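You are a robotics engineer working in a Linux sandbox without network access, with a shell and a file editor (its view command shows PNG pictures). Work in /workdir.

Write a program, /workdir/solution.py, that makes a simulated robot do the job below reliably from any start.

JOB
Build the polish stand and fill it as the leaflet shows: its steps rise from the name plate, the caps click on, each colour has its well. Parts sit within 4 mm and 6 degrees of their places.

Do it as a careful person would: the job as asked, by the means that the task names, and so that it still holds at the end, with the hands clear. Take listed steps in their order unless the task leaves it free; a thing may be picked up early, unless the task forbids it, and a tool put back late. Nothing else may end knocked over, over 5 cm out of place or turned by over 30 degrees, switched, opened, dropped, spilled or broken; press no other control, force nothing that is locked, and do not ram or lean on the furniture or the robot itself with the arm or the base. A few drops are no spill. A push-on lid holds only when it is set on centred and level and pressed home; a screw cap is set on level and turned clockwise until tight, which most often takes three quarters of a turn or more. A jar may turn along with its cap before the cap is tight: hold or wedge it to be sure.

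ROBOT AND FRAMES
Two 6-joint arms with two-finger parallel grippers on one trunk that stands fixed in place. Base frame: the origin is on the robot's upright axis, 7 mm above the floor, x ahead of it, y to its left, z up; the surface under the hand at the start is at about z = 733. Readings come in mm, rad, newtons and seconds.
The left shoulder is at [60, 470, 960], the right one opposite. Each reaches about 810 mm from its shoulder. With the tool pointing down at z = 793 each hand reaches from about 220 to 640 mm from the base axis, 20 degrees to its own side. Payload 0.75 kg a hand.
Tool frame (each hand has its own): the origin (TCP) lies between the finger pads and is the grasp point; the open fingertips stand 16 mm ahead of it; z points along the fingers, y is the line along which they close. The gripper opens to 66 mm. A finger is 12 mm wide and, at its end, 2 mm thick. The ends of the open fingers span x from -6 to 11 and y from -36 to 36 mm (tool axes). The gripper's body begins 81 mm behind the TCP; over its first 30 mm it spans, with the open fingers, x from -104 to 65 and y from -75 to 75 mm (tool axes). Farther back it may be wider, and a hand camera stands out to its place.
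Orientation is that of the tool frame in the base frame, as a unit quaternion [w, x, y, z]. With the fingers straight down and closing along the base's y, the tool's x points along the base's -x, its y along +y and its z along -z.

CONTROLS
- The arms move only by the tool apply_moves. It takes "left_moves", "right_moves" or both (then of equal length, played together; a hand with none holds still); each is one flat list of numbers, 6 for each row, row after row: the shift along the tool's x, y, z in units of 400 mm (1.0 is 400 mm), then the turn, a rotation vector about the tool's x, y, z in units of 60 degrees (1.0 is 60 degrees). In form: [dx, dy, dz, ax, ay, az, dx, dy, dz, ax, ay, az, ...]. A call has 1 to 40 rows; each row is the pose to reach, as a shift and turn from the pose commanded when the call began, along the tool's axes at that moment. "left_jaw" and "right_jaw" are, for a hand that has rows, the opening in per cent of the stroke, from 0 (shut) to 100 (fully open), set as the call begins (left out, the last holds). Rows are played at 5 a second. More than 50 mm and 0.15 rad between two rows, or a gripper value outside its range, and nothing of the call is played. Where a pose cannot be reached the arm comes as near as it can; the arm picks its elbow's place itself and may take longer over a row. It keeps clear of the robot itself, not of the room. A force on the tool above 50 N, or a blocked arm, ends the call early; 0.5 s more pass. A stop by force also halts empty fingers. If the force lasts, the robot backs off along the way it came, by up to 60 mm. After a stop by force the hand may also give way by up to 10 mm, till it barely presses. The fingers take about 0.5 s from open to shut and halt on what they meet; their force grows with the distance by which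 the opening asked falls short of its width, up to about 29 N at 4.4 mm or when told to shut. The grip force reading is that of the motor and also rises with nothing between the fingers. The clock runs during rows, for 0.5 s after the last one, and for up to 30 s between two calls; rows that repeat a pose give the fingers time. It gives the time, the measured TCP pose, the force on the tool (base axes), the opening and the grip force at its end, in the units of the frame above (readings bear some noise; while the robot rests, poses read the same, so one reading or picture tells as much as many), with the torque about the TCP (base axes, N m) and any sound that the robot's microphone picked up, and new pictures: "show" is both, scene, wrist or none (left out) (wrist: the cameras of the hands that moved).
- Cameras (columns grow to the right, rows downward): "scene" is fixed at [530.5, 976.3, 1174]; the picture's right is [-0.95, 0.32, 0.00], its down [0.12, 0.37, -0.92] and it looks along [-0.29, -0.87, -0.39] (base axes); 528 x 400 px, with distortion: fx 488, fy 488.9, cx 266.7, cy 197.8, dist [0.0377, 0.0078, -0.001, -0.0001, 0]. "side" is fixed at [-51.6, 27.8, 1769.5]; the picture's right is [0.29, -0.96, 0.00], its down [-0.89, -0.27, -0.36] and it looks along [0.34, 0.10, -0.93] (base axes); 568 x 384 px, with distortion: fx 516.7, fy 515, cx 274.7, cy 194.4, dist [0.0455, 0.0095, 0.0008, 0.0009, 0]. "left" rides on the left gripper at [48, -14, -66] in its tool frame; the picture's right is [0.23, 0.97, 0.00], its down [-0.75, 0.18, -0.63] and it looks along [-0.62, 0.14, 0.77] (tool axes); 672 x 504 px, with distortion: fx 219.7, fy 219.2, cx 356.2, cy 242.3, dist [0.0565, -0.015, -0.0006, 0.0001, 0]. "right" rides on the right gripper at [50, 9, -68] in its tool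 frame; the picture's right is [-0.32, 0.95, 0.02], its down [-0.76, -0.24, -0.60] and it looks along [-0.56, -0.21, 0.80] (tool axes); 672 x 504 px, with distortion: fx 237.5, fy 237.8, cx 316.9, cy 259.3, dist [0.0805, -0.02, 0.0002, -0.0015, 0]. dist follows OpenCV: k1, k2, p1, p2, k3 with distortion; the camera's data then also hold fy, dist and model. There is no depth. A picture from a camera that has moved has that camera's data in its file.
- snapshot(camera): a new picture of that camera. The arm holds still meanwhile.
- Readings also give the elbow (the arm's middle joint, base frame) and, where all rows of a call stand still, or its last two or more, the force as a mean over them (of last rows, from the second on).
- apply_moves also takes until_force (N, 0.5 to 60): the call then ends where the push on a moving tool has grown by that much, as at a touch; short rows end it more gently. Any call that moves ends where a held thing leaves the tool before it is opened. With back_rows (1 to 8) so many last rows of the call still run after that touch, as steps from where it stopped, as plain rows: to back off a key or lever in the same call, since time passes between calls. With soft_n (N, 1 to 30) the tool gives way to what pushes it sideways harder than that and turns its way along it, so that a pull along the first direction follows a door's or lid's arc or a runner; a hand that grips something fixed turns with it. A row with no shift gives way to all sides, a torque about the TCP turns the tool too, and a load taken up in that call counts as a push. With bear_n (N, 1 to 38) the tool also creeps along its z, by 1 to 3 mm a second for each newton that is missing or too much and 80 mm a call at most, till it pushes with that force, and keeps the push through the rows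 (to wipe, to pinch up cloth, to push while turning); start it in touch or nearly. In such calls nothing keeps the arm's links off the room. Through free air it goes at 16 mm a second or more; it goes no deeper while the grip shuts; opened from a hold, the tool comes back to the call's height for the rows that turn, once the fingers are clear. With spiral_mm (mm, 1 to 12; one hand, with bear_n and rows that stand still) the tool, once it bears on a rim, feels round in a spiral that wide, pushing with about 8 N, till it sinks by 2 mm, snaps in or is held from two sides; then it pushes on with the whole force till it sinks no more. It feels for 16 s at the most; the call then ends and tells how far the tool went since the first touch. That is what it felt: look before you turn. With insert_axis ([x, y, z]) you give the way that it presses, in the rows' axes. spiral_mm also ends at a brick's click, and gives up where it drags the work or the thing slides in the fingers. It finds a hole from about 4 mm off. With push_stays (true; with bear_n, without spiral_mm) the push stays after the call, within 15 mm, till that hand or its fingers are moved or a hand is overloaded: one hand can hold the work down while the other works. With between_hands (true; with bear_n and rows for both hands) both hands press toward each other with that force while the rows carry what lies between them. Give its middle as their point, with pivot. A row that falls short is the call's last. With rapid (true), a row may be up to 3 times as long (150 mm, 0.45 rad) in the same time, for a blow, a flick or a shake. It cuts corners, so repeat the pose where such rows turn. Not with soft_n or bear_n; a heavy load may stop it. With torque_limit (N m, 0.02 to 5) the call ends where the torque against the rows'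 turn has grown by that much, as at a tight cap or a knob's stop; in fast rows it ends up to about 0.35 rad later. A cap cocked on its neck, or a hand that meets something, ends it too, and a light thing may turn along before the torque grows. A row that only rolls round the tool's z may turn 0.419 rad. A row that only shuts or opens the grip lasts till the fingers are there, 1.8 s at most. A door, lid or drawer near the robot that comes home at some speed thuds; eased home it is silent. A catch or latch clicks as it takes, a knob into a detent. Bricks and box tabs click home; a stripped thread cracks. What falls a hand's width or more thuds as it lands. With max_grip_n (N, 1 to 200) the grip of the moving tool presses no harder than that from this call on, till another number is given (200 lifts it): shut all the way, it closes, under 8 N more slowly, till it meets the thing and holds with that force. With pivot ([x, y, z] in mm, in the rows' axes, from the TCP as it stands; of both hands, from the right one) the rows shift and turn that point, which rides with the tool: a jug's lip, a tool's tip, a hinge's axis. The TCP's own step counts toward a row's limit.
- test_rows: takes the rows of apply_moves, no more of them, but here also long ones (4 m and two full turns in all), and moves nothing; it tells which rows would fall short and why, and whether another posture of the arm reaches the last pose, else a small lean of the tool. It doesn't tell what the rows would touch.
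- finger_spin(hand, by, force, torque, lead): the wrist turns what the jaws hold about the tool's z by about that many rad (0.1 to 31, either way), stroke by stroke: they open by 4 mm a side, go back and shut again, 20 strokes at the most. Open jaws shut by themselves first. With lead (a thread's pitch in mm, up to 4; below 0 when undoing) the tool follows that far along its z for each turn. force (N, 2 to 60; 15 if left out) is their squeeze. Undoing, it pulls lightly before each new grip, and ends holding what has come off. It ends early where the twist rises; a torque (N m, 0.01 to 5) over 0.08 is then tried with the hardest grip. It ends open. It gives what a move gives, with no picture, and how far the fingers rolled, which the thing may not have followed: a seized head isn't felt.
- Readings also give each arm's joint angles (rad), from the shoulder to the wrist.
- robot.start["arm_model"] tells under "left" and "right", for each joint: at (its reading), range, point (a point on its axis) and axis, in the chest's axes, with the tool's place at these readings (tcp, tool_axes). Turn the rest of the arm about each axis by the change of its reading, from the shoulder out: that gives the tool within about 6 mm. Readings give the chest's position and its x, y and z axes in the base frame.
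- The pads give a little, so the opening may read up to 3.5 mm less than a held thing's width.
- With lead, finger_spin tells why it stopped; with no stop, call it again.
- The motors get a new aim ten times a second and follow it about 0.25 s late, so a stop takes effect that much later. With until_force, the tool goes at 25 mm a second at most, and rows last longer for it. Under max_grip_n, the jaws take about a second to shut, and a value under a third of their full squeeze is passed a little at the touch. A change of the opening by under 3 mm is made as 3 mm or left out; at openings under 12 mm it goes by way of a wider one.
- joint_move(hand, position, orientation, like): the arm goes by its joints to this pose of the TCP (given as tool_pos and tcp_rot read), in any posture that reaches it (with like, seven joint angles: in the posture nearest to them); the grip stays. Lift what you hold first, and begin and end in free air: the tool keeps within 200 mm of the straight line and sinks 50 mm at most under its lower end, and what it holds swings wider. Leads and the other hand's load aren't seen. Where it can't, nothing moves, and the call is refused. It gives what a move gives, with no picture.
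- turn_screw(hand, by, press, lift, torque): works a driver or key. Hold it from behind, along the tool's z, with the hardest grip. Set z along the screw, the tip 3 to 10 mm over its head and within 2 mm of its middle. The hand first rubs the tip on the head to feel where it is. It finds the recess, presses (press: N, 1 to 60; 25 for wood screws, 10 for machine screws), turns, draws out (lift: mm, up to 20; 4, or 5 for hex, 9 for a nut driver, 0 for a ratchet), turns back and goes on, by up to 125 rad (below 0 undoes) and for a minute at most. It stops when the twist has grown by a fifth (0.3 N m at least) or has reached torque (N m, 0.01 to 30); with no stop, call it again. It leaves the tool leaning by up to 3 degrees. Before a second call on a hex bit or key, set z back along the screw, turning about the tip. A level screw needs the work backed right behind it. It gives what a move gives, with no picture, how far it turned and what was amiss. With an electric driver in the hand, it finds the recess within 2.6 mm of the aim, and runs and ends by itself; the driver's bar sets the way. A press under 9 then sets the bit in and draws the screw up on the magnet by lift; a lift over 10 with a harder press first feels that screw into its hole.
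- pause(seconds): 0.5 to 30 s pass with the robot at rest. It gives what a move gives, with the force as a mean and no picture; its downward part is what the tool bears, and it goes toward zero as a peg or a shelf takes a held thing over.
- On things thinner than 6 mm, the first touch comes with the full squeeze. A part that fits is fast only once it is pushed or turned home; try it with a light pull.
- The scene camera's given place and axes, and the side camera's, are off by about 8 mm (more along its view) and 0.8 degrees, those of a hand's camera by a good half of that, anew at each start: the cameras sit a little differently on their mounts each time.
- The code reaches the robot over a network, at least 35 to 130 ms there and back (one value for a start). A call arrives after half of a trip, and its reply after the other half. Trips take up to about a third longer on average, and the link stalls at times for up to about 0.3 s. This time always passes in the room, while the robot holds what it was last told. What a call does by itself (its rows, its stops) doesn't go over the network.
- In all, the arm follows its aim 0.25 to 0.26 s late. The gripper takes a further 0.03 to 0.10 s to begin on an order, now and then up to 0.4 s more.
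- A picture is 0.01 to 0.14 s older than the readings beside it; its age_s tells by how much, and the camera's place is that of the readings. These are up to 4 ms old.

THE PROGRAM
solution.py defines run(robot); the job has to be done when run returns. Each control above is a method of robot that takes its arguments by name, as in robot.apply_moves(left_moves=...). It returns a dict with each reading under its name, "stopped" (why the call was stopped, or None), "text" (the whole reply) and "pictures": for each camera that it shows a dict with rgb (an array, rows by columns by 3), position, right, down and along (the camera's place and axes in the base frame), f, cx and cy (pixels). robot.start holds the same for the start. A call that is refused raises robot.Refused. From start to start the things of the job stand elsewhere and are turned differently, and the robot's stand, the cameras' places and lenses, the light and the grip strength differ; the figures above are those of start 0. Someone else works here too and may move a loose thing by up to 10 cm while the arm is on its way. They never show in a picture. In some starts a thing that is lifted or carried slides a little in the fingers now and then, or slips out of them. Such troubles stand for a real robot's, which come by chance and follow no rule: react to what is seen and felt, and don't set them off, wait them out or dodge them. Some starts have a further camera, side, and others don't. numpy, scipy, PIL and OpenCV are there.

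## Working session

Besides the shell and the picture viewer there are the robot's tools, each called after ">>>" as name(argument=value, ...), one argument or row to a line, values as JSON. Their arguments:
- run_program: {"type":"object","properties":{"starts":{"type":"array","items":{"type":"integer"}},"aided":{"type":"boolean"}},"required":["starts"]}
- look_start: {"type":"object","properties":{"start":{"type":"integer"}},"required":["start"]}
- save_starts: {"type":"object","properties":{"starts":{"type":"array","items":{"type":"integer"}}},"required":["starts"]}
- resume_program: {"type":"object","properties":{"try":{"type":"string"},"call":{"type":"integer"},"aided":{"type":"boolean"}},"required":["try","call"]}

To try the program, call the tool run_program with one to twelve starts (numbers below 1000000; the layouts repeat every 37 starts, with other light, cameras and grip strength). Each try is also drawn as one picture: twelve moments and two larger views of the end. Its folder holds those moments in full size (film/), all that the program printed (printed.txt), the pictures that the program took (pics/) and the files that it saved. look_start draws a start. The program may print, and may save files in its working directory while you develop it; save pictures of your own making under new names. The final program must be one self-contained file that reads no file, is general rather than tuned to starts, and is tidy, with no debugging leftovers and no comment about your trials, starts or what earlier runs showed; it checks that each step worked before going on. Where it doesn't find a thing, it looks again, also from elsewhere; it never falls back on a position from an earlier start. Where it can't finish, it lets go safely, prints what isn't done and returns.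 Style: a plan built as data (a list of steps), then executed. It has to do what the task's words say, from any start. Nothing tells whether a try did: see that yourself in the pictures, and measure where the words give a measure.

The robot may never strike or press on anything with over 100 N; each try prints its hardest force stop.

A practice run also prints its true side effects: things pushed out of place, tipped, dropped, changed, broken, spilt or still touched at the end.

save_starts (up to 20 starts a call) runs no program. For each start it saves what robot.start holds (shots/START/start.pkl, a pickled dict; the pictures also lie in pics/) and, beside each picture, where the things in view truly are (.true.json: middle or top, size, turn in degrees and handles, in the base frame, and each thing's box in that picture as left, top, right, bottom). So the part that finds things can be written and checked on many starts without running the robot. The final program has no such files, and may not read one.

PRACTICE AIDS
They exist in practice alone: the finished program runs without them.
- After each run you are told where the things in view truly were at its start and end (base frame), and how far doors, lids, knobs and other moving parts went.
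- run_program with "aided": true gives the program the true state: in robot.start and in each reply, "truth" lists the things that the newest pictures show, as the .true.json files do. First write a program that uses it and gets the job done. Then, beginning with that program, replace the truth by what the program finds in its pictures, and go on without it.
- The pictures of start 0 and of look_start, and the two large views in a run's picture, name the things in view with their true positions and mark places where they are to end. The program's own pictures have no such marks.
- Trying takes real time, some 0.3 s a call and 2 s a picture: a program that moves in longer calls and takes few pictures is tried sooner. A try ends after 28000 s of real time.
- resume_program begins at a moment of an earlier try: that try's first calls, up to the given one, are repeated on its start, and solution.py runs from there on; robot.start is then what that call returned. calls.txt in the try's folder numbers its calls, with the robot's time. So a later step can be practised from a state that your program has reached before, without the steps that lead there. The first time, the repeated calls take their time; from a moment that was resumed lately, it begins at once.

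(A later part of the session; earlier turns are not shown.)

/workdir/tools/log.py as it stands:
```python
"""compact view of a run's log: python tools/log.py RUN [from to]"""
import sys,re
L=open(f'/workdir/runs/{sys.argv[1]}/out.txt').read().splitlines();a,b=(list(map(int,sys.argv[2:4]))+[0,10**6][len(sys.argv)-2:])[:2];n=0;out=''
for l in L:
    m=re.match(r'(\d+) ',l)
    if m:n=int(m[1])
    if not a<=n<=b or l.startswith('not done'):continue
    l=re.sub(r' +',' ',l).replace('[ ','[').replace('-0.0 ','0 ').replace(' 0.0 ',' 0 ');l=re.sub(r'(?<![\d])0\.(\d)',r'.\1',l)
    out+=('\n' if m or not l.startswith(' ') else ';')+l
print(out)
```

View /workdir/view/a.png

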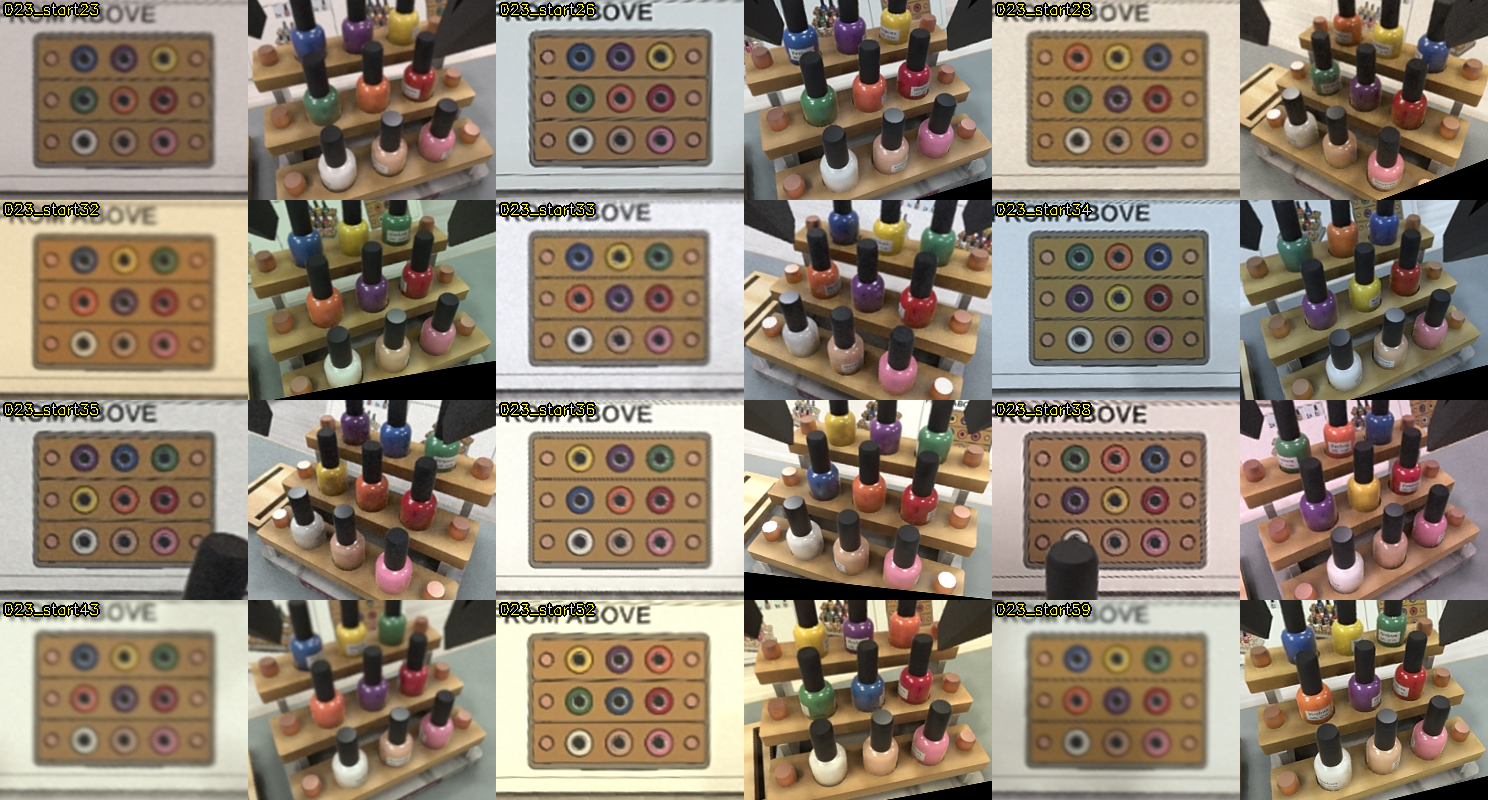

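```bash
cd /workdir && wc -l src/* && cat src/00_header.py src/70_job.py
```

```text
    20 src/00_header.py
   111 src/10_geometry.py
    58 src/20_linkage.py
    46 src/25_shapes.py
   130 src/27_parts.py
   198 src/30_views.py
   121 src/32_fit.py
   280 src/34_find.py
    48 src/36_chart.py
   165 src/40_arm.py
   193 src/50_plan.py
   174 src/55_scene.py
   287 src/60_worker.py
   228 src/70_job.py
  2059 total
"""Builds the polish stand and fills it as the leaflet shows."""

from collections import Counter, namedtuple
from contextlib import suppress
from copy import copy
from functools import cached_property
from itertools import islice

import cv2
import numpy as np
from numpy.linalg import norm
from scipy.ndimage import maximum_filter
from scipy.optimize import linear_sum_assignment
from scipy.sparse import csr_matrix
from scipy.spatial import cKDTree
from scipy.spatial.transform import Rotation


class Trouble(Exception):
    """A step did not work out; the text says why."""
# ---------------------------------------------------------------- the steps of the job

# Where the left hand looks round from (x, y, z, yaw, tilt, spin); the right one mirrors it.
SURVEY = [(370, 470, 940, 90, 45, 0), (480, 390, 950, -80, -10, 155), (460, 540, 940, -20, 40, 150),
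          (260, 200, 970, -90, 25, -100), (420, 150, 960, -130, 40, -115), (270, -80, 950, -95, 10, -90),
          (360, 140, 940, -105, -25, -45), (220, 380, 950, 50, 40, 130), (240, 420, 990, 10, 40, 100),
          (470, -20, 1010, -50, 40, 130), (470, -50, 930, -10, 45, -180), (480, 170, 960, 15, 35, -145),
          (480, 320, 950, 20, 25, -150), (480, 400, 1010, -45, 20, 110), (470, 460, 950, 75, -35, -175),
          (360, 620, 1010, 25, 40, 95), (440, 620, 940, 25, -25, 65), (260, 620, 1010, 120, 5, 135)]


class Worker(Hands):
    """Does the steps. Each one checks its own result and raises Trouble where that is amiss."""

    def __init__(self, robot):
        super().__init__(robot)
        self.calibration = Calibration(self.arms)
        self.random = np.random.default_rng(0)
        self.views, self.chart, self.done, self.rounds = [], None, set(), 0

    def survey_poses(self, arm):
        """The poses to look round from; from the second round on they are varied."""
        change = self.random.uniform((-30, -40, 0, -15, -8, -20), (0, 40, 20, 15, 8, 20), (len(SURVEY), 6))
        rows = (SURVEY + change * (self.rounds > 0)) * ([1, arm.outward] * 3)
        return pointing(rows[:, :3], *rows.T[3:])

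    def get_bearings(self):
        """Look round, calibrate the arms by what they see, and find the base and the leaflet."""
        for arm in self.arms:
            arm.regain()
            arm.line(raised(arm.tool, arm.park[2, 3] - arm.tool[2, 3]))
            arm.sweep(arm.park)
        for arm in self.arms:
            for pose in self.survey_poses(arm):
                arm.sweep(pose, look=True)
                self.views.append(arm.view)
                self.calibration.add(arm.view)
            arm.sweep(arm.park)
            arm.white = white_of(self.views[-len(SURVEY):])
        self.rounds += 1
        self.calibration.solve([0.08, 0.04, 0.02, 0.01, 0.005, 0.003, 0.002, 0.002, 0.002])
        base = find_base(self.views)
        if not base:
            raise Trouble("the base is not to be seen")
        mat = Part(MAT, base.pose @ turn("z", np.pi * (base.pose[0, 0] < 0)), base.scale)
        leaflet = find_leaflet(self.calibration, mat.lowest)
        if not leaflet:
            raise Trouble("the leaflet is not to be seen")
        self.scene = Scene(with_plate_found(base.at(mat.pose), self.views), mat, leaflet)
        self.scene.fixtures += find_parts(BASIN, 1, self.views, mat, [base])
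        self.calibration = None

    def take_stock(self):
        """Look where the hands last were, and all round if parts are still missing then."""
        self.free_hands()
        views, self.views = self.views or self.look_about(self.spot), []
        self.scene.update(views)
        if any(self.scene.missing(seat.kind) for seat in SEATS):
            views += [view for arm in self.arms for pose in self.survey_poses(arm)
                      for view in self.look_from(pose @ turn("z", np.radians([0, -25, 25])), [arm])]
            self.scene.update(views)
        for cap in self.scene.loose(CAP):
            if cap.up[2] < 0.9 and len(nearest_views(views, cap.middle, within=230)) < 4:
                self.scene.check_stance(cap, views + self.look_about(cap.middle))
        self.clicked = {seat for seat in self.scene.seated if self.has_clicked(seat)}
        self.done = {step for step in self.done if not step.seat or step.seat in (
            self.clicked if step.action is Worker.press_home else self.scene.seated)}
        print(self.arms[0].robot.n, "STOCK", len(views), [self.scene.missing(k) for k in GRIPS]); self.last_views = views; dump_state(self, f"state_{self.arms[0].robot.n}.pkl"); self.last_views = None  #dev

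    def route_aside(self, part, coming, ignoring=()):
        """The route to a place where the part stands upright and will be easy to take."""
        rests, goals = self.scene.rests(part, coming), []
        for pose, cost in rests:
            if pose[2, 2] > 0.9:
                reach = min(norm((origin(pose) - arm.linkage.shoulder)[:2]) for arm in self.arms)
                goals.append((pose, cost + max(reach - 540, 0) / 60))
        return self.route(part, goals, rests, coming, ignoring)

    def put_aside(self, part, coming):
        """Tells whether the part could be moved."""
        for _ in range(4):
            route = self.route_aside(part, coming)
            if not route.hops or self.carry_out(route):
                return bool(route.hops)
        raise Trouble(f"the {part.kind.name} cannot be set upright")

    def make_room(self, route):
        """Put aside one loose part that is in the way of a route's first or last grip; tells whether there was one."""
        scene, part = self.scene, route.part
        for hop, pose in [(hop, hop.start) for hop in route.hops[:1]] + [(hop, hop.end) for hop in route.hops[-1:]]:
            hand = carry(pose @ hop.grip.pose(part.scale, pose is hop.start),
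                         hand_points(hop.grip.opening(part.scale), hop.arm.mount))
            gaps = {other: other.distance(hand).min() for other in scene.loose(*GRIPS) if other is not part}
            zone = Part(ZONE, frame(np.r_[hand[:, :2].mean(0), scene.mat.pose[2, 3]]))
            for other in sorted(gaps, key=gaps.get):
                if gaps[other] < 8 and self.put_aside(other, scene.still_to_come() + [zone]):
                    return True
        return False

    def misplaced(self, part, coming):
        """Whether a part is a fallen bottle, or lies where the coming parts would touch it or cut it off."""
        now, later = (plan_route(part, [(part.levelled(), 0)], [], self.arms,
                                 self.scene.obstacles(*self.scene.parts) + more).cost for more in ([], coming))
        return (part.kind is BOTTLE and part.up[2] < 0.9 or later >= max(now + 1, 4)
                or clearance(part.point(part.kind.box), coming).min() < 12)

    def lay_out(self):
        coming = self.scene.still_to_come()
        waiting = [part for part in self.scene.loose(BOTTLE, CAP, SHELF) if self.misplaced(part, coming)]
        waiting.sort(key=lambda part: self.route_aside(part, coming).cost)
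        for part in waiting:
            for _ in range(4):
                if self.put_aside(part, coming):
                    break
                print("   stuck", desc(part))  #dev
                if not self.make_room(self.route_aside(part, coming, self.scene.loose(*GRIPS))):
                    break

    def read_chart(self):
        leaflet = self.scene.leaflet
        chart = leaflet.pose @ frame(np.r_[CHART, 0])
        facing = np.degrees(heading(-leaflet.up))
        views = [view for aside in (-25, 0, 25) for view in self.look_from(np.concatenate(
            [pointing(origin(chart), facing + aside, tilt, np.arange(0, 360, 45)) @ frame(-distance * Z)
             for tilt in (35, 50) for distance in (110, 160)]))]
        found = fit(leaflet, views, (3, 3, 0.5, 0, 0, 0.01), axes=chart, others=self.scene.parts)
        self.chart = chart_tints(views, found, self.scene.parts)
        print("   chart", len(views), "%.2f" % found.support, between(leaflet.pose, found.pose) * DEG); self.chart_view = views[:1]  #dev
        if found.support < 0.3 or np.isnan(self.chart[:, 0]).sum() > 1:
            raise Trouble("the chart cannot be read")

    def candidates(self, seat):
        loose = self.scene.loose(seat.kind)
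        if seat.kind is BOTTLE:
            bottles = self.scene.all(BOTTLE)
            number = match_tints(self.chart, np.array([bottle.tint for bottle in bottles])).get(seat.well)
            loose = [bottle for k, bottle in enumerate(bottles) if k == number and bottle in loose]
        if not loose:
            raise Trouble("it is not to be found")
        return loose

    def route_to_seat(self, parts, pose, ignoring=()):
        routes = [self.route(part, [(pose, 0)], self.scene.rests(part), ignoring=ignoring) for part in parts]
        return min(routes, key=lambda route: route.cost)

    def install(self, seat):
        scene = self.scene
        for _ in range(8):
            parts, pose = self.candidates(seat), scene.pose_of(seat)
            for part in parts:
                if part.sits_at(pose, 4, 0.09):
                    scene.seated[seat] = part
                    return scene.move_stand(scene.base.pose)
            body = parts[0].at(pose).point(seat.kind.box)
            in_way = [other for other in scene.loose(*GRIPS) if other.distance(body).min() < 2]
            parts = [part for part in parts if part in in_way] or parts
            if any(self.put_aside(other, scene.still_to_come()) for other in in_way if other not in parts):
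                continue
            route = self.route_to_seat(parts, pose)
            if route.cost >= DEAR:
                unhindered = self.route_to_seat(parts, pose, scene.loose(*GRIPS))
                if unhindered.cost < route.cost - 2.5 and self.make_room(unhindered):
                    continue
            if not route.hops:
                self.spot = route.part.middle
                scene.parts.remove(route.part)
                break
            self.carry_out(route, seat)
        raise Trouble("there is no way to get it there")

    def inspect(self):
        """Look the finished stand over; what is amiss counts as not done."""
        self.spot = self.scene.base.point(70 * Z)
        self.take_stock()

    def withdraw(self):
        if self.scene:
            self.free_hands()
            for arm in self.arms:
                if not arm.parked:
                    self.travel(arm, arm.park, opening=STROKE)


Step = namedtuple("Step", "name action seat", defaults=[None])
STOCK = Step("find the parts", Worker.take_stock)
PLAN = [
    Step("find the base and the leaflet", Worker.get_bearings),
    STOCK,
    Step("lay the parts out", Worker.lay_out),
    Step("read the chart", Worker.read_chart),
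    *[Step(f"fit the {seat.name}", Worker.install, seat) for seat in SIDE_SEATS + SHELF_SEATS],
    *[Step(f"{verb} the {seat.name}", action, seat) for seat in CAP_SEATS
      for verb, action in (("put on", Worker.install), ("click on", Worker.press_home))],
    *[Step(f"put in the {seat.name}", Worker.install, seat) for seat in BOTTLE_SEATS],
    Step("look the stand over", Worker.inspect),
]
MOST_TRIES = 9


def attempt(robot, name, action, *arguments):
    try:
        action(*arguments)
        return True
    except (Trouble, robot.Refused) as trouble:
        print(robot.n, "TROUBLE", end=" ")  #dev
        print(f"{name}: {trouble}")
        return False


def run(robot):
    worker, tries = Worker(robot), Counter()
    robot.worker = worker  #dev
    while steps := [step for step in PLAN if step not in worker.done]:
        step = steps[0]
        tries[step] += 1
        if tries[step] > MOST_TRIES:
            break
        print(robot.n, "STEP", step.name, "cpu %.0f" % time.process_time())  #dev
        if attempt(robot, step.name, step.action, worker, *[step.seat] * bool(step.seat)):
            worker.done.add(step)
            tries.pop(STOCK, None)
        else:
            worker.done.discard(STOCK)
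    for _ in range(3):
        if attempt(robot, "withdraw", worker.withdraw):
            break
    for step in steps:
        print("not done:", step.name)
```

```bash
cd /workdir && cat src/60_worker.py src/55_scene.py
```

```text
# ---------------------------------------------------------------- handling parts

IN_JAWS = (2, 0.4, 2, 0.005, 0.05, 0.01)
SLIPS = [(0, 0), (8, 0), (16, 0), (2, 0.16), (2, -0.16), (4, 0.3), (4, -0.3)]
RISER_ROOM = 4
DEAR = 5
LIFTS = (0, 45, 100, 170)
PRESSES = (8, 13, 18, 23, 27, 30, 33, 36, 40)


class Hands:
    """Both arms, one at work at a time, and the scene that they work in."""

    def __init__(self, robot):
        self.arms = [Arm(robot, name) for name in ("left", "right")]
        self.scene, self.spot, self.misses, self.clicked = None, None, [], set()

    def route(self, part, goals, rests, coming=(), ignoring=()):
        """The best route for a part; spare grips are tried where the usual ones serve badly."""
        terms = part, goals, rests, self.arms, self.scene.obstacles(part, *ignoring), self.misses, coming
        route = plan_route(*terms)
        return route if route.cost < DEAR or part.kind not in SPARE_GRIPS else plan_route(*terms, spares=10)

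    def way(self, arm, goal, opening):
        """Joint angles that lead up, across and down to a pose: a short way that keeps well clear of things."""
        body = hand_points(opening, arm.mount)[::2]
        if arm.load:
            body = np.r_[body, arm.load.at(arm.held).point(arm.load.kind.box)]
        start, best, least = arm.tool, None, np.inf
        for rise, fall in sorted(combinations(LIFTS, LIFTS), key=sum):
            up, down = arm.climb(start, rise), arm.climb(goal, fall)[::-1]
            path = np.r_[up, np.linspace(up[-1], down[0], 40), down]
            links = arm.linkage.links(path)
            points = np.concatenate([carry(links[-1], body), carry(links[2], FOREARM)], 1)
            strides = norm(np.diff(points[:, ::9], axis=0), axis=2).max(1)
            if strides.sum() < least:
                room = clearance(points[1:], self.scene.obstacles(arm.load)).min(1)
                cost = strides @ np.exp((ROOMY - room) / 5)
                if cost < least:
                    best, least = path, cost
        return best

    def regain(self):
        """A stop of one arm resets the aims of both."""
        for arm in sorted(self.arms, key=lambda arm: arm.astray):
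            arm.regain()

    def travel(self, arm, goal, **options):
        if any(other.astray for other in self.arms):
            self.regain()
        for other in self.arms:
            if other is not arm and goal is not arm.park and not other.parked:
                self.travel(other, other.park)
        opening = max(arm.opening, options.get("opening", 0))
        if clearance(carry(arm.tool, hand_points(opening, arm.mount)), self.scene.obstacles(arm.load)).min() < 8:
            arm.line(backed(arm.tool, 40), pace=8)
        arm.follow(self.way(arm, goal, opening), **options)
        if norm(origin(arm.tool) - origin(goal)) > 20:
            arm.astray = True
            raise Trouble(f"the {arm.name} arm was held up")

    def look_from(self, tools, arms=None):
        """Take a picture from the easiest of some tool poses, or from above them; gives none or one view."""
        lifts = np.repeat([0, 30, 60], len(tools))
        choice = easiest(arms or self.arms, raised(np.concatenate([tools] * 3), lifts - ROOMY), STROKE,
                         self.scene.obstacles(), lifts / 60)
        with suppress(Trouble):
            if choice:
                self.travel(choice[0], raised(choice[1], ROOMY), opening=STROKE, look=True)
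                return [choice[0].view]
        return []

    def look_about(self, point, distance=150):
        """Pictures of a point from all the sides that can be reached."""
        return [view for yaw in range(-150, 180, 60) for view in self.look_from(np.concatenate(
            [pointing(point, yaw, tilt, np.arange(0, 360, 45)) @ frame(-distance * Z) for tilt in (30, 45)]))]

    def refit_load(self, arm):
        """See how the part sits in the fingers; it may have slid down or swung."""
        part, tool = arm.load, arm.view.tool
        pads = tool @ frame(FINGERTIPS - 8 * Z)
        if part.kind is CAP:
            fits = [fit(part.at(tool @ arm.held), [arm.view], np.multiply(IN_JAWS, 0.4), (2.5, 1.5), pads)]
        else:
            poses = [backed(pads, -slide) @ turn("y", angle) @ inverse(pads) @ tool @ arm.held for slide, angle in SLIPS]
            fits = [fit(part.at(pose), [arm.view], IN_JAWS, (6, 3, 1.5), pads) for pose in poses]
        found = max(fits, key=lambda guess: (guess.support + 0.08 * (guess is fits[0])) * guess.seen / (guess.seen + 8))
        if found is not fits[0]: print("    SLID", np.array([100 * guess.support for guess in fits]).round())  #dev
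        if not found.sits_at(tool @ arm.held, 2.5, 0.03):
            found = fit(found, [arm.view], IN_JAWS, (6, 3, 1.5), pads)
        print("    load", between(arm.held, inverse(tool) @ found.pose) * DEG, "%.2f" % found.support, found.seen)  #dev
        part.pose, arm.held = found.pose, inverse(tool) @ found.pose
        rec(arm, "load", found, arm.held)  #dev

    def take(self, part, hop):
        arm, grip, part.pose, self.spot = hop.arm, hop.grip, hop.start, part.middle
        hold = grip.pose(part.scale, askew=True)
        rise = part.point(part.kind.corners)[:, 2].max() - part.point(grip.point)[2]
        self.travel(arm, backed(part.pose @ hold, rise + 32), opening=grip.opening(part.scale), look=True)
        for height in (rise + 12, 7):
            if not self.scene.refit(part, [arm.view], RESTING, (6, 2)):
                raise Trouble(f"the {part.kind.name} is not where it was")
            arm.line(backed(part.pose @ hold, height), pace=8, look=height > rise + 10)
        arm.line(part.pose @ hold, pace=3)
        self.misses.append(part.pose @ hold)
        if norm(between(arm.tool, part.pose @ hold)[:3]) > 5.5:
            raise Trouble(f"the fingers did not get round the {part.kind.name}")
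        arm.stay(3, opening=0)
        print("    closed", arm.opening, between(part.pose @ hold, arm.tool) * DEG)  #dev
        if not -5.5 < arm.opening - grip.width * part.scale < 2.5 + 20 * abs(grip.skew):
            arm.stay(2, opening=grip.opening(part.scale))
            raise Trouble(f"the fingers missed the {part.kind.name}")
        held = inverse(arm.tool) @ part.pose @ frame(grip.point * part.scale)
        held = swing(held, held[:3, :3] @ grip.turned[:3, 1], Y)
        held[1, 3] = 0
        arm.load, arm.grip, arm.held, arm.source = part, grip, held @ frame(-grip.point * part.scale), part.pose
        rec(arm, "took", part, arm.held)  #dev
        self.lift(arm)
        self.misses.pop()

    def lift(self, arm):
        """Lift the held part; a side is eased out of its slot, where it could wedge."""
        start = arm.tool
        for stir in (0.5, 1, 2, 3) if arm.load.kind is SIDE else ():
            arm.ease()
            arm.line(raised(frame(origin(arm.tool), start[:3, :3]), 14), pace=1, stir=stir)
            print("    lift", between(start, arm.tool) * DEG, arm.force)  #dev
            if arm.tool[2, 3] > start[2, 3] + 10:
                break
        arm.line(raised(start, 30), pace=8)

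    def release(self, arm, expected):
        """Let go and draw back. Tells whether the part is seen near where it is expected or was let go."""
        part, self.spot = arm.load, origin(arm.tool)
        part.pose = arm.tool @ arm.held
        arm.ease()
        arm.load = None
        arm.stay(2, opening=arm.grip.opening(part.scale), look=True)
        views = [arm.view]
        rise = part.point(part.kind.corners)[:, 2].max() - carry(arm.tool, FINGERTIPS)[2]
        arm.line(backed(arm.tool, rise + 22), pace=10, look=True)
        found = max((fit(guess, views + [arm.view], SETTLING, (4, 2), others=self.scene.others(part))
                     for guess in (part.at(expected), part)), key=lambda guess: guess.support)
        print("    let go", between(expected, part.pose) * DEG, "seen", between(expected, found.pose) * DEG, "%.2f" % found.support, found.seen)  #dev
        part.pose = found.pose
        rec(arm, "left", found, expected)  #dev
        return found.support > 0.3

    def set_down(self, arm, pose):
        part = arm.load
        self.travel(arm, raised(pose, 25) @ inverse(arm.held), look=True)
        self.refit_load(arm)
        for height, pace in ((6, 6), (-1.5, 2)):
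            arm.line(raised(pose, height) @ inverse(arm.held), pace=pace)
        if not self.release(arm, pose):
            raise Trouble(f"the {part.kind.name} did not stay where it was put")

    def sight(self, arm, seat):
        """The seat's pose as the newest picture shows it."""
        if arm.load:
            self.refit_load(arm)
        if not self.scene.track_stand([arm.view]):
            raise Trouble("the stand is not where it was")
        if seat.bearer:
            self.scene.refit(self.scene.seated[seat.bearer], [arm.view], STEADY, (2,))
        return self.scene.pose_of(seat)

    def insert(self, arm, seat, pose):
        """Lower the held part into its seat, stirring more each time that it is held up at the entry."""
        def over(height):
            shy = scene.base.pose[:3, 0] * RISER_ROOM * (part.kind is SHELF and height > entry + 2)
            return frame(height * Z - shy) @ pose @ inverse(arm.held)

        def way_left():
            return arm.tool[2, 3] - over(0)[2, 3]

        def centred():
            return norm(between(over(0), arm.tool)[:2]) < (4 if part.kind is CAP else 7)

        part, scene = arm.load, self.scene
        spin, entry = inverse(scene.pose_of(seat)) @ pose, seat.entry * part.scale
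        inside = 0.55 * entry - 2.3
        self.travel(arm, over(entry + 25), look=True)
        pose, self.spot = self.sight(arm, seat) @ spin, origin(pose)
        for stir in (1, 1.5, 2, 2.5, 3):
            arm.line(over(entry + 8), pace=6, look=True)
            pose = self.sight(arm, seat) @ spin
            if part.kind is SHELF:
                arm.line(over(entry + 4), pace=3)
            arm.line(over(entry + 2), pace=3)
            print("    above", between(pose, arm.tool @ arm.held) * DEG)  #dev
            if centred():
                arm.line(over(inside), pace=0.4, stir=stir)
            print("    in %.1f" % inside, between(pose, arm.tool @ arm.held) * DEG, arm.force)  #dev
            if way_left() < inside + 3 and centred():
                break
            arm.line(raised(arm.tool, entry + 16 - way_left()), pace=6)
        else:
            raise Trouble(f"the {part.kind.name} does not go in")
        for pace, stir in ((1.5, 0.5), (0.3, 2.5), (0.3, 4)) if part.kind is not CAP else ():
            arm.line(raised(arm.tool, -way_left() - 2) if stir < 1 else over(-1), pace=pace, stir=stir)
            if way_left() < 2.5:
                break
            print("    jam", between(pose, arm.tool @ arm.held) * DEG, arm.force)  #dev
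        seen = self.release(arm, pose)
        scene.track_stand([arm.view])
        if not (seen and part.sits_at(scene.pose_of(seat), 4, 0.09)):
            raise Trouble(f"the {part.kind.name} does not sit right")

    def has_clicked(self, seat):
        """A snap means that the cap nearest to the hand went home, a pop that it came off."""
        for arm in self.arms:
            for sound, place in arm.sounds:
                nearest = min(CAP_SEATS, key=lambda other: norm(origin(self.scene.pose_of(other)) - place))
                if "snap" in sound:
                    self.clicked.add(nearest)
                elif "pop" in sound:
                    self.clicked.discard(nearest)
            arm.sounds = []
        return seat in self.clicked

    def press_home(self, seat):
        """Press a cap with the shut fingertips, harder and harder, till it snaps."""
        if self.has_clicked(seat):
            return
        cap = self.scene.seated[seat]
        top, self.spot = Z * (CAP.height + 2) * cap.scale, cap.middle
        stances = combinations([np.degrees(heading(cap.middle - arm.linkage.shoulder)) for arm in self.arms],
                               (0, 10, 20, 30, 40), range(0, 360, 30))
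        turns = pointing((0, 0, 0), *stances.T)
        corners = carry(turns, FINGERTIPS + combinations((-6, 6), (-2, 2), [0]))
        low = np.exp(-2 * (corners[..., 2:] - corners[..., 2:].min(1, keepdims=True)))
        point = origin(self.scene.pose_of(seat)) + top
        choice = easiest(self.arms, frame(point - (corners * low).sum(1) / low.sum(1)) @ turns, 0,
                         self.scene.obstacles(cap), 4 * awkward(stances[:, 1]) + 4 * turns[:, 2, 1] ** 2)
        if not choice:
            raise Trouble("the cap is out of reach")
        arm, tool = choice
        self.travel(arm, raised(tool, 22), opening=0, look=True)
        tool = frame(origin(self.sight(arm, seat)) + top - point) @ tool
        for _ in range(3):
            arm.line(raised(tool, 10), pace=6)
            arm.line(raised(tool, 1), pace=3)
            if norm(between(tool, arm.tool)[:2]) < 1.3:
                break
        print(arm.robot.n, "   press", arm.name, tool[:3, 2], between(tool, arm.tool) * DEG)  #dev
        aim, touch = tool, carry(arm.tool, FINGERTIPS)
        for force in PRESSES:
            drift = carry(arm.tool, FINGERTIPS) - touch
            if self.has_clicked(seat) or drift[2] < -9:
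                break
            aim = frame(drift * [-0.5, -0.5, 0]) @ aim
            arm.push(aim, force)
            print("    push", force, carry(arm.tool, FINGERTIPS) - carry(tool, FINGERTIPS), arm.force)  #dev
        arm.ease()
        arm.line(raised(arm.tool, 20), pace=5)
        if not self.has_clicked(seat):
            raise Trouble("the cap did not click")

    def carry_out(self, route, seat=None):
        """Make a route's first carry; tells whether that was its last."""
        hop, last = route.hops[0], len(route.hops) == 1
        print(hop.arm.robot.n, "HOP", desc(route.part), "%.1f" % route.cost, " | ".join(map(hd, route.hops)))  #dev
        self.take(route.part, hop)
        if last and seat:
            self.insert(hop.arm, seat, hop.end)
        else:
            self.set_down(hop.arm, hop.end)
        return last

    def free_hands(self):
        """Put down whatever is held, at a free place near by."""
        for arm in self.arms:
            part = arm.load
            if part:
                arm.stay(2)
                if arm.opening < arm.grip.width * part.scale / 3:
                    arm.load, self.spot = None, origin(arm.tool) * [1, 1, 0] + Z * self.scene.base.middle[2]
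                    self.scene.parts.remove(part)
                    continue
                poses, costs = map(np.array, zip(*self.scene.rests(part) or [(arm.source, 0)]))
                tools = (poses[:, None] @ part.kind.spins[::3]).reshape(-1, 4, 4) @ inverse(arm.held)
                costs = np.repeat(costs, len(tools) // len(poses)) + norm(between(arm.tool, tools)[:, 3:5], axis=1)
                near = np.argsort(costs + strain(arm, tools))[:60]
                choice = easiest([arm], tools[near], arm.grip.opening(part.scale), self.scene.obstacles(part),
                                 costs[near])
                self.set_down(arm, (choice[1] if choice else tools[near[0]]) @ arm.held)
# ---------------------------------------------------------------- what is known of the table

class Seat:
    """Where a part belongs on the base, how deep it sinks once it meets its bearer, and its well on the chart."""

    def __init__(self, name, kind, point, entry, bearer=None, well=None):
        self.name, self.kind, self.point = name, kind, np.array(point, float)
        self.entry, self.bearer, self.well = entry, bearer, well


ROWS = ("bottom", "middle", "top")
FLANKS = (("right", -SPAN), ("left", SPAN))
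COLUMNS = (("left", WELL_PITCH), ("middle", 0), ("right", -WELL_PITCH))
SIDE_SEATS = [Seat(f"{flank} side", SIDE, (0, y, BASE.height - TAB), TAB) for flank, y in FLANKS]
SHELF_SEATS = [Seat(f"{ROWS[k]} shelf", SHELF, ((k - 1) * STEP, 0, BASE.height - TAB + TREADS[k]), PEG)
               for k in range(3)]
CAP_SEATS = [Seat(f"{flank} cap of the {shelf.name}", CAP, shelf.point + (0, y, SHELF.height),
                  PEG - SHELF.height, shelf) for shelf in SHELF_SEATS for flank, y in FLANKS]
BOTTLE_SEATS = [Seat(f"{column} bottle of the {shelf.name}", BOTTLE, shelf.point + (0, y, WELL_FLOOR),
                     SHELF.height - WELL_FLOOR, shelf, 3 * row + k)
                for row, shelf in enumerate(SHELF_SEATS[::-1]) for k, (column, y) in enumerate(COLUMNS)]
SEATS = SIDE_SEATS + SHELF_SEATS + CAP_SEATS + BOTTLE_SEATS

RESTING = (4, 4, 0.8, 0.01, 0.01, 0.08)
SETTLING = (3, 3, 1.2, 0.05, 0.05, 0.05)
SLIDING = (3, 3, 0.7, 0.002, 0.002, 0.02)
STEADY = (0.8, 0.8, 0.4, 0.002, 0.002, 0.006)
CLOSE = 330


class Scene:
    """The base with its surroundings, the parts, and which of them are in their seats."""

    def __init__(self, base, mat, leaflet):
        self.base, self.mat, self.leaflet, self.level = base, mat, leaflet, base.pose
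        self.table = Part(TABLE, mat.pose, mat.scale)
        self.fixtures = [base, leaflet, Part(RACK, mat.pose, mat.scale), Part(TRUNK, np.eye(4))]
        self.parts, self.seated = [], {}

    def others(self, *parts):
        """All that stands on the table and the mat, but for these parts."""
        return [other for other in self.fixtures + self.parts if other not in parts]

    def obstacles(self, *parts):
        return self.others(*parts) + [self.table, self.mat]

    def all(self, kind):
        return [part for part in self.parts if part.kind is kind]

    def loose(self, *kinds):
        return [part for kind in kinds for part in self.all(kind) if part not in self.seated.values()]

    def missing(self, kind):
        return sum(seat.kind is kind for seat in SEATS) - len(self.all(kind))

    def pose_of(self, seat):
        if seat.bearer in self.seated:
            return self.seated[seat.bearer].pose @ frame((seat.point - seat.bearer.point) * self.base.scale)
        return self.base.pose @ frame(seat.point * self.base.scale)

    def stand(self, seats):
        """The base and the parts of some seats as one thing. Filled holes and marble on marble do not show."""
        pieces = [piece.shifted(0) for piece in BASE.pieces]
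        pieces += [piece.shifted(seat.point) for seat in seats for piece in seat.kind.pieces]
        for piece in pieces:
            filled = piece.look == "dark" and not apart(self.base.point(piece.middle + 4 * Z), self.parts, 1)
            piece.look = None if filled else {"plain": None, "bamboo": "plain"}.get(piece.look, piece.look)
        return Part(Kind("stand", pieces), self.base.pose, self.base.scale)

    def still_to_come(self):
        return [Part(seat.kind, self.pose_of(seat), self.base.scale) for seat in SEATS if seat not in self.seated]

    def move_stand(self, pose):
        self.base.pose = pose
        for seat, part in self.seated.items():
            part.pose = pose @ frame(seat.point * self.base.scale)

    def track_stand(self, views):
        """The stand slides easily: see where it is now. Tells whether it was found."""
        slid = inverse(self.level) @ self.base.pose
        seats = [seat for seat in self.seated if not seat.kind.round]
        stand = self.stand(seats).at(self.level @ frame(origin(slid) * [1, 1, 0]) @ turn("z", heading(slid[:3, 0])))
        others = self.others(self.base, *(self.seated[seat] for seat in seats))
        found = fit(stand, views, SLIDING, (4, 2), others=others)
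        if found.support < 0.5 and found.seen >= 50:
            farther = fit(stand, views, np.multiply(SLIDING, 3), (12, 6, 3, 2), others=others)
            found = farther if farther.support > found.support + 0.1 else found
        print("    stand", between(self.base.pose, found.pose) * DEG, "%.2f" % found.support, found.seen)  #dev
        if found.support > 0.33 and found.seen > 20:
            self.move_stand(found.pose)
        return found.support > 0.33 or found.seen < 50

    def refit(self, part, views, play, reaches=(4, 2), enough=0.3):
        """Bring a part's pose up to date; tells whether the part is there."""
        found = fit(part, views, play, reaches, others=self.others(part))
        if len(views) == 1 or found.support < 0.4 and found.seen or norm(between(part.pose, found.pose)[:3]) > 3: print("    refit", part.kind.name, between(part.pose, found.pose) * DEG, "%.2f" % found.support, found.seen)  #dev
        if found.support > 0.3:
            part.pose = found.pose
        return found.support > enough or found.seen < 12

    def forget_moved(self, views):
        """Forget the parts that are not where they were. Those that others pin down are taken on trust."""
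        def pinned(seat):
            return (any(other.kind is SHELF for other in self.seated) if seat.kind is SIDE
                    else sum(other.bearer is seat for other in self.seated) > 1)

        trusted = [part for seat, part in self.seated.items() if pinned(seat)]
        self.parts = [part for part in self.parts if part in trusted or self.refit(
            part, nearest_views(views, part.middle, 5, CLOSE), RESTING, enough=0.3 - 0.1 * (part in self.seated.values()))]
        self.seated = {seat: part for seat, part in self.seated.items()
                       if part in self.parts and part.sits_at(self.pose_of(seat), 6, 0.15)}

    def look_in_seat(self, seat, views):
        """A missing part may be sitting in a seat; a shelf may have either end beside or on top of its peg."""
        poses, terms = self.pose_of(seat)[None], (SETTLING, 4)
        if seat.kind is SHELF:
            ends = combinations((0, -12, 12, 28), [0], (0, PEG))
            poses, terms = poses @ [swing(frame((left + right) / 2), Y, 2 * SPAN * Y + left - right)
                                    for left in ends for right in ends], (FREE, 10)
        found = best_fit([Part(seat.kind, pose, self.base.scale) for pose in poses], views, self.others(), *terms)
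        bare = seat.kind is CAP and vote(views, "copper", found.middle + circle(5.5)).mean() < -0.1
        if (min(found.support, found.backing[-1]) > 0.42 and well_seen(found) and not bare
                and apart(found.middle, self.all(seat.kind))):
            self.parts.append(found)

    def check_stance(self, cap, views):
        near, others = nearest_views(views, cap.middle, 8, CLOSE), self.others(cap)
        found = fit(cap, near, RESTING, (4, 2), others=others)
        if len(near) > 2 and found.seen > 40:
            cap.pose = stance_of(found, near, others).pose

    def update(self, views):
        """Bring all that some pictures show up to date, and look for the parts that are missing."""
        if not self.track_stand(nearest_views(views, self.base.middle, 5)):
            base = find_base(views)
            if base:
                self.move_stand(base.pose @ turn("z", np.pi * (base.pose[:3, 0] @ self.base.pose[:3, 0] < 0)))
        self.forget_moved(views)
        for seat in SEATS[len(SIDE_SEATS):] if self.seated else ():
            if self.missing(seat.kind) and seat not in self.seated and seat.bearer in (None, *self.seated):
                self.look_in_seat(seat, views)
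        for cap in self.loose(CAP):
            self.check_stance(cap, views)
        for kind in (SHELF, BOTTLE, SIDE, CAP):
            self.parts += find_parts(kind, self.missing(kind), views, self.mat, self.others())
        for bottle in self.all(BOTTLE):
            if np.isnan(bottle.tint[0]):
                bottle.tint = bottle_tint(views, bottle, self.others(bottle))

    def rests(self, part, coming=()):
        """Free poses on the mat or the bare base where a part can be put down, with their costs."""
        kind, scale = part.kind, part.scale
        if kind.round:
            lying = frame((-kind.height / 2 * scale, 0, kind.pieces[0].radius * scale)) @ turn("y", np.pi / 2)
            stances = np.r_[[np.eye(4)], turn("z", np.arange(8) * np.pi / 4) @ lying]
        else:
            stances = turn("z", np.arange(12 // len(kind.spins)) * np.pi / 6)
        grounds = [(self.mat, combinations(np.arange(-140, 90, 20), np.arange(-300, 301, 20), [0]))]
        if kind is SIDE:
            grounds.append((self.base, combinations([0], [-40, -20, 0, 20, 40], [BASE.height])))
        body, found = kind.box * scale, []
        for ground, places in grounds:
            poses = (ground.pose @ frame(places * scale))[:, None] @ stances
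            points = carry(poses, body if kind.round else body[body[:, 2] < 30])
            top = ground.kind.pieces[0]
            rim = (top.half - abs(ground.local(points) - top.middle))[..., :2].min((2, 3))
            room = np.minimum(clearance(points, self.others(part, ground) + list(coming), 40).min(2), 2 * rim + 8)
            for stance in range(len(stances)):
                taken = []
                for k in np.argsort(-room[:, stance], kind="stable"):
                    if room[k, stance] > 10 and all(norm(places[k] - other) > top.half[1] / 5 for other in taken):
                        taken.append(places[k])
                        found.append((poses[k, stance], 4 / room[k, stance] + norm(places[k]) / 2000))
        return found
```

```bash
cd /workdir && python tools/log.py 023_start26 296 365; python tools/log.py 023_start33 268 345
```

```text
299 press right [.2 .2 -.9] [.2 -1.9 1.4 0 -.2 -.2]; HEARD snap; push 8 [.3 -2.2 -1.1] [-2.3 -2.8 11.6]
302 STEP put on the left cap of the top shelf cpu 41
302 HOP cap [657.8 -132.9 771.8] yaw -68.1 tilt 89.5 s 1.039 sup .60 n 115 6.4 r g[0 0 6] w15 t37>22 [347 27 757]L | l g[0 0 6] w15 t30>60 [528 116 854]; refit cap [-.3 -3.1 -.2 0 0 2.1] .62 37; refit cap [-.9 -.3 .2 0 0 3.2] .64 40; closed 0 [-1.3 .1 .4 -.3 .3 -.2]
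308 TROUBLE put on the left cap of the top shelf: the fingers missed the cap
308 STEP find the parts cpu 42; stand [.0 0 .4 -.1 -.1 .0] .00 0; refit cap [.7 1.9 -.1 0 0 -2.8] .52 17
312 STOCK 1 [0, 0, 0, 0]
312 STEP put on the left cap of the top shelf cpu 43
312 HOP cap [652.7 -133.9 777.3] yaw 3.7 tilt 179.7 s 1.039 sup .60 n 115 4.0 r g[0 0 6] w15 t45>45 [318 -263 757]L | r g[0 0 6] w15 t30>60 [528 116 854]; refit cap [-2.6 -.8 .5 0 0 -.2] .71 43; refit cap [-4.1 -3.2 -.7 0 .0 .1] .78 43; closed 0 [-.3 .3 -.7 -.1 0 .3]
318 TROUBLE put on the left cap of the top shelf: the fingers missed the cap
318 STEP find the parts cpu 44; stand [-1.3 -2.6 .7 -.2 -.2 .1] .68 73; refit bottle [-.4 -.6 -.1 -.2 .1 -.4] .65 38; refit cap [-.3 .6 .7 0 .0 .1] .72 37
324 STOCK 2 [0, 0, 0, 0]
324 STEP put on the left cap of the top shelf cpu 45
324 HOP cap [647.6 -137.9 776.4] yaw -1.5 tilt 179.8 s 1.039 sup .60 n 115 4.0 r g[0 0 6] w15 t45>45 [318 -263 757]L | r g[0 0 6] w15 t30>60 [527 114 855]; refit cap [-2.0 -2.0 .6 -.2 0 .4] .65 43; refit cap [-5.2 -.5 .4 -.1 -.1 -.4] .73 44; closed 0 [.5 .4 .3 .2 0 -.1]
330 TROUBLE put on the left cap of the top shelf: the fingers missed the cap
330 STEP find the parts cpu 45; stand [.2 1.4 -.5 .1 0 -.4] .79 85; refit bottle [1.0 .9 .4 .2 .3 -.8] .83 93; refit cap [-.1 0 1.2 -.1 0 -.2] .71 46; refit cap [1.5 1.6 -.1 0 .0 -.5] .26 54; stand [.6 .6 -.1 -.1 .1 -.1] .80 1685
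365 STOCK 33 [0, 0, 0, 0]
365 STEP put on the left cap of the top shelf cpu 51
365 HOP cap [592.5 410.9 744.1] yaw 13.9 tilt .3 s 1.039 sup .80 n 117 1.1 l g[0 0 6] w15 t15>15 [529 115 854]; refit cap [.5 .3 0 0 0 -.1] .88 23; refit cap [-.1 .3 -.2 -.1 -.1 -.1] .82 28; closed 14.8 [.0 0 -1.9 .1 .1 .3]; load [.6 0 .4 0 .0 .0] .78 15; stand [-.2 .7 0 0 -.2 -.0] .89 170; refit shelf [-.1 0 -.1 0 0 .1] .86 136; load [.3 0 .2 0 .1 .0] .70 15; stand [0 -.2 -.2 0 0 .0] .88 186; refit shelf [-.1 -.1 -.1 0 0 .0] .87 149; above [-.8 -.8 10.0 -.3 -.1 -.1]; in 2.3 [.5 1.1 3.1 .1 -.1 .1] [-10.5 9.0 2.6]; let go [.5 1.1 3.1 .1 -.1 .1] seen [.6 .6 3.4 2.2 .3 -.0] .64 58; stand [.1 .3 .4 0 0 -.0] .84 212

269 press left [.0 0 -1.0] [.2 .4 .6 .1 -.3 .3]; push 8 [-.2 1.4 -2.7] [-5.4 5.0 10.0]; HEARD snap; push 13 [-.3 1.6 -3.8] [-3.3 3.0 15.2]
273 STEP put on the right cap of the top shelf cpu 36
273 HOP cap [357.7 380.2 758.3] yaw 1.9 tilt .4 s 1.041 sup .81 n 106 1.9 l g[0 0 6] w15 t45>45 [511 -78 869]; refit cap [-.3 -1.1 .4 0 0 -.6] .86 34; refit cap [.0 -.9 .2 0 0 -.5] .87 34; closed 0 [.6 -.8 -.1 -.3 -.1 -.1]
279 TROUBLE put on the right cap of the top shelf: the fingers missed the cap
279 STEP find the parts cpu 37; stand [1.0 1.7 -1.0 -.2 0 -.0] .78 115; refit cap [.7 .2 0 0 .0 -.0] .02 78
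285 STOCK 5 [0, 0, 0, 0]
285 STEP put on the right cap of the top shelf cpu 37
285 HOP cap [362.1 438.4 758.3] yaw 14.6 tilt .4 s 1.041 sup .72 n 74 1.9 l g[0 0 6] w15 t45>45 [512 -76 869]; refit cap [1.1 1.9 .4 0 0 -1.0] .84 35; refit cap [-.2 1.0 .2 0 .0 .6] .81 33; closed 0 [2.5 2.2 .2 .6 -.4 -.0]
291 TROUBLE put on the right cap of the top shelf: the fingers missed the cap
291 STEP find the parts cpu 38; stand [.4 .5 .3 0 0 .1] .77 81; refit cap [-3.5 .5 0 .0 0 -.0] .04 76
297 STOCK 5 [0, 0, 0, 0]
297 STEP put on the right cap of the top shelf cpu 38
297 HOP cap [376.9 381.4 758.4] yaw -.9 tilt .4 s 1.041 sup .75 n 94 2.0 l g[0 0 6] w15 t45>45 [513 -76 869]; refit cap [.6 -1.6 .9 0 .0 -.9] .79 35; refit cap [.6 -1.3 0 0 0 -.7] .86 33; closed 0 [2.1 -.4 -.1 -.4 -.5 .0]
303 TROUBLE put on the right cap of the top shelf: the fingers missed the cap
303 STEP find the parts cpu 39; stand [-.4 0 -.2 0 0 -.0] .79 111; refit cap [.3 -.1 .1 0 0 .0] .02 78
309 STOCK 5 [0, 0, 0, 0]
309 STEP put on the right cap of the top shelf cpu 39
309 HOP cap [359.6 468.3 758.7] yaw -1.0 tilt 1.1 s 1.041 sup .81 n 77 2.0 l g[0 0 6] w15 t45>45 [512 -76 869]; refit cap [.1 1.3 0 0 0 -.0] .63 11; refit cap [-.1 -.1 .2 .1 0 .3] .81 20; closed 14.7 [.2 1.0 -.5 .2 -.1 .1]; load [.8 0 .1 0 .1 .0] .96 8; stand [-1.6 -2.1 1.0 0 .0 -.1] .90 69; refit shelf [.0 -.2 .2 0 0 .1] .93 62; load [.1 0 -.1 0 0 .0] .93 8; stand [.5 -.3 -.1 0 0 .8] .85 92; refit shelf [.0 -.2 .2 0 0 .1] .84 84; above [-1.2 2.3 8.7 .2 .4 .2]; in 2.3 [-.3 -2.0 3.4 -.5 -.1 -.1] [3.4 -6.6 3.3]; let go [-.3 -2.0 3.4 -.5 -.1 -.1] seen [-1.3 -.6 3.5 .7 -.4 -.1] .78 47; stand [-.4 -.6 -.4 0 0 -.7] .83 33
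323 TROUBLE put on the right cap of the top shelf: the cap does not sit right
323 STEP find the parts cpu 40; stand [-.2 1.0 -.7 -.1 -.1 -.2] .83 776; refit bottle [1.1 .8 -.2 -.4 .2 .9] .92 44; refit bottle [.4 .3 .1 .2 0 .1] .78 36; refit bottle [-.8 .3 .1 0 .1 -.1] .89 39; refit cap [.5 .7 .1 0 0 .0] .73 16
328 STOCK 4 [0, 0, 0, 0]
328 STEP put on the right cap of the top shelf cpu 41
328 STEP click on the right cap of the top shelf cpu 41; stand [1.0 -.1 .1 .2 -.2 .0] .89 438; refit shelf [.0 -.1 .1 0 0 .1] .88 175
331 press right [.1 .1 -1.0] [.0 .2 .6 .2 0 -.3]; push 8 [-.6 -1.2 -2.2] [-6.0 -6.2 10.5]; push 13 [-.1 -1.2 -3.2] [-9.1 -8.9 14.5]; HEARD snap; push 18 [-.2 -.5 -3.6] [-12.4 -11.2 18.7]
336 STEP put on the left cap of the top shelf cpu 41
336 HOP cap [572.8 274.4 757.6] yaw .4 tilt .4 s 1.041 sup .79 n 106 1.1 l g[0 0 6] w15 t15>15 [505 81 868]; refit cap [.9 .6 .1 -.1 0 .1] .67 27; refit cap [.5 0 0 -.1 0 .0] .66 30; closed 15.0 [-.6 -.8 -1.2 0 .0 .2]; load [.3 .1 -.2 0 .1 .0] .93 6; stand [-.3 .8 1.1 .1 .1 .2] .88 408; refit shelf [.2 -.2 0 0 0 .1] .90 109; load [.3 0 0 0 .1 .0] .52 7; stand [.0 .3 0 0 .0 .0] .85 413; refit shelf [.2 -.3 -.1 0 0 .1] .87 97; above [-.4 .2 10.2 0 .0 -.3]; in 2.3 [.1 2.3 1.0 .3 -.1 .2] [.5 -.4 3.3]; let go [.1 2.3 1.0 .3 -.1 .2] seen [0 .8 1.9 .3 1.2 -.2] .65 54; stand [.1 .1 -.1 0 0 .0] .88 376
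```

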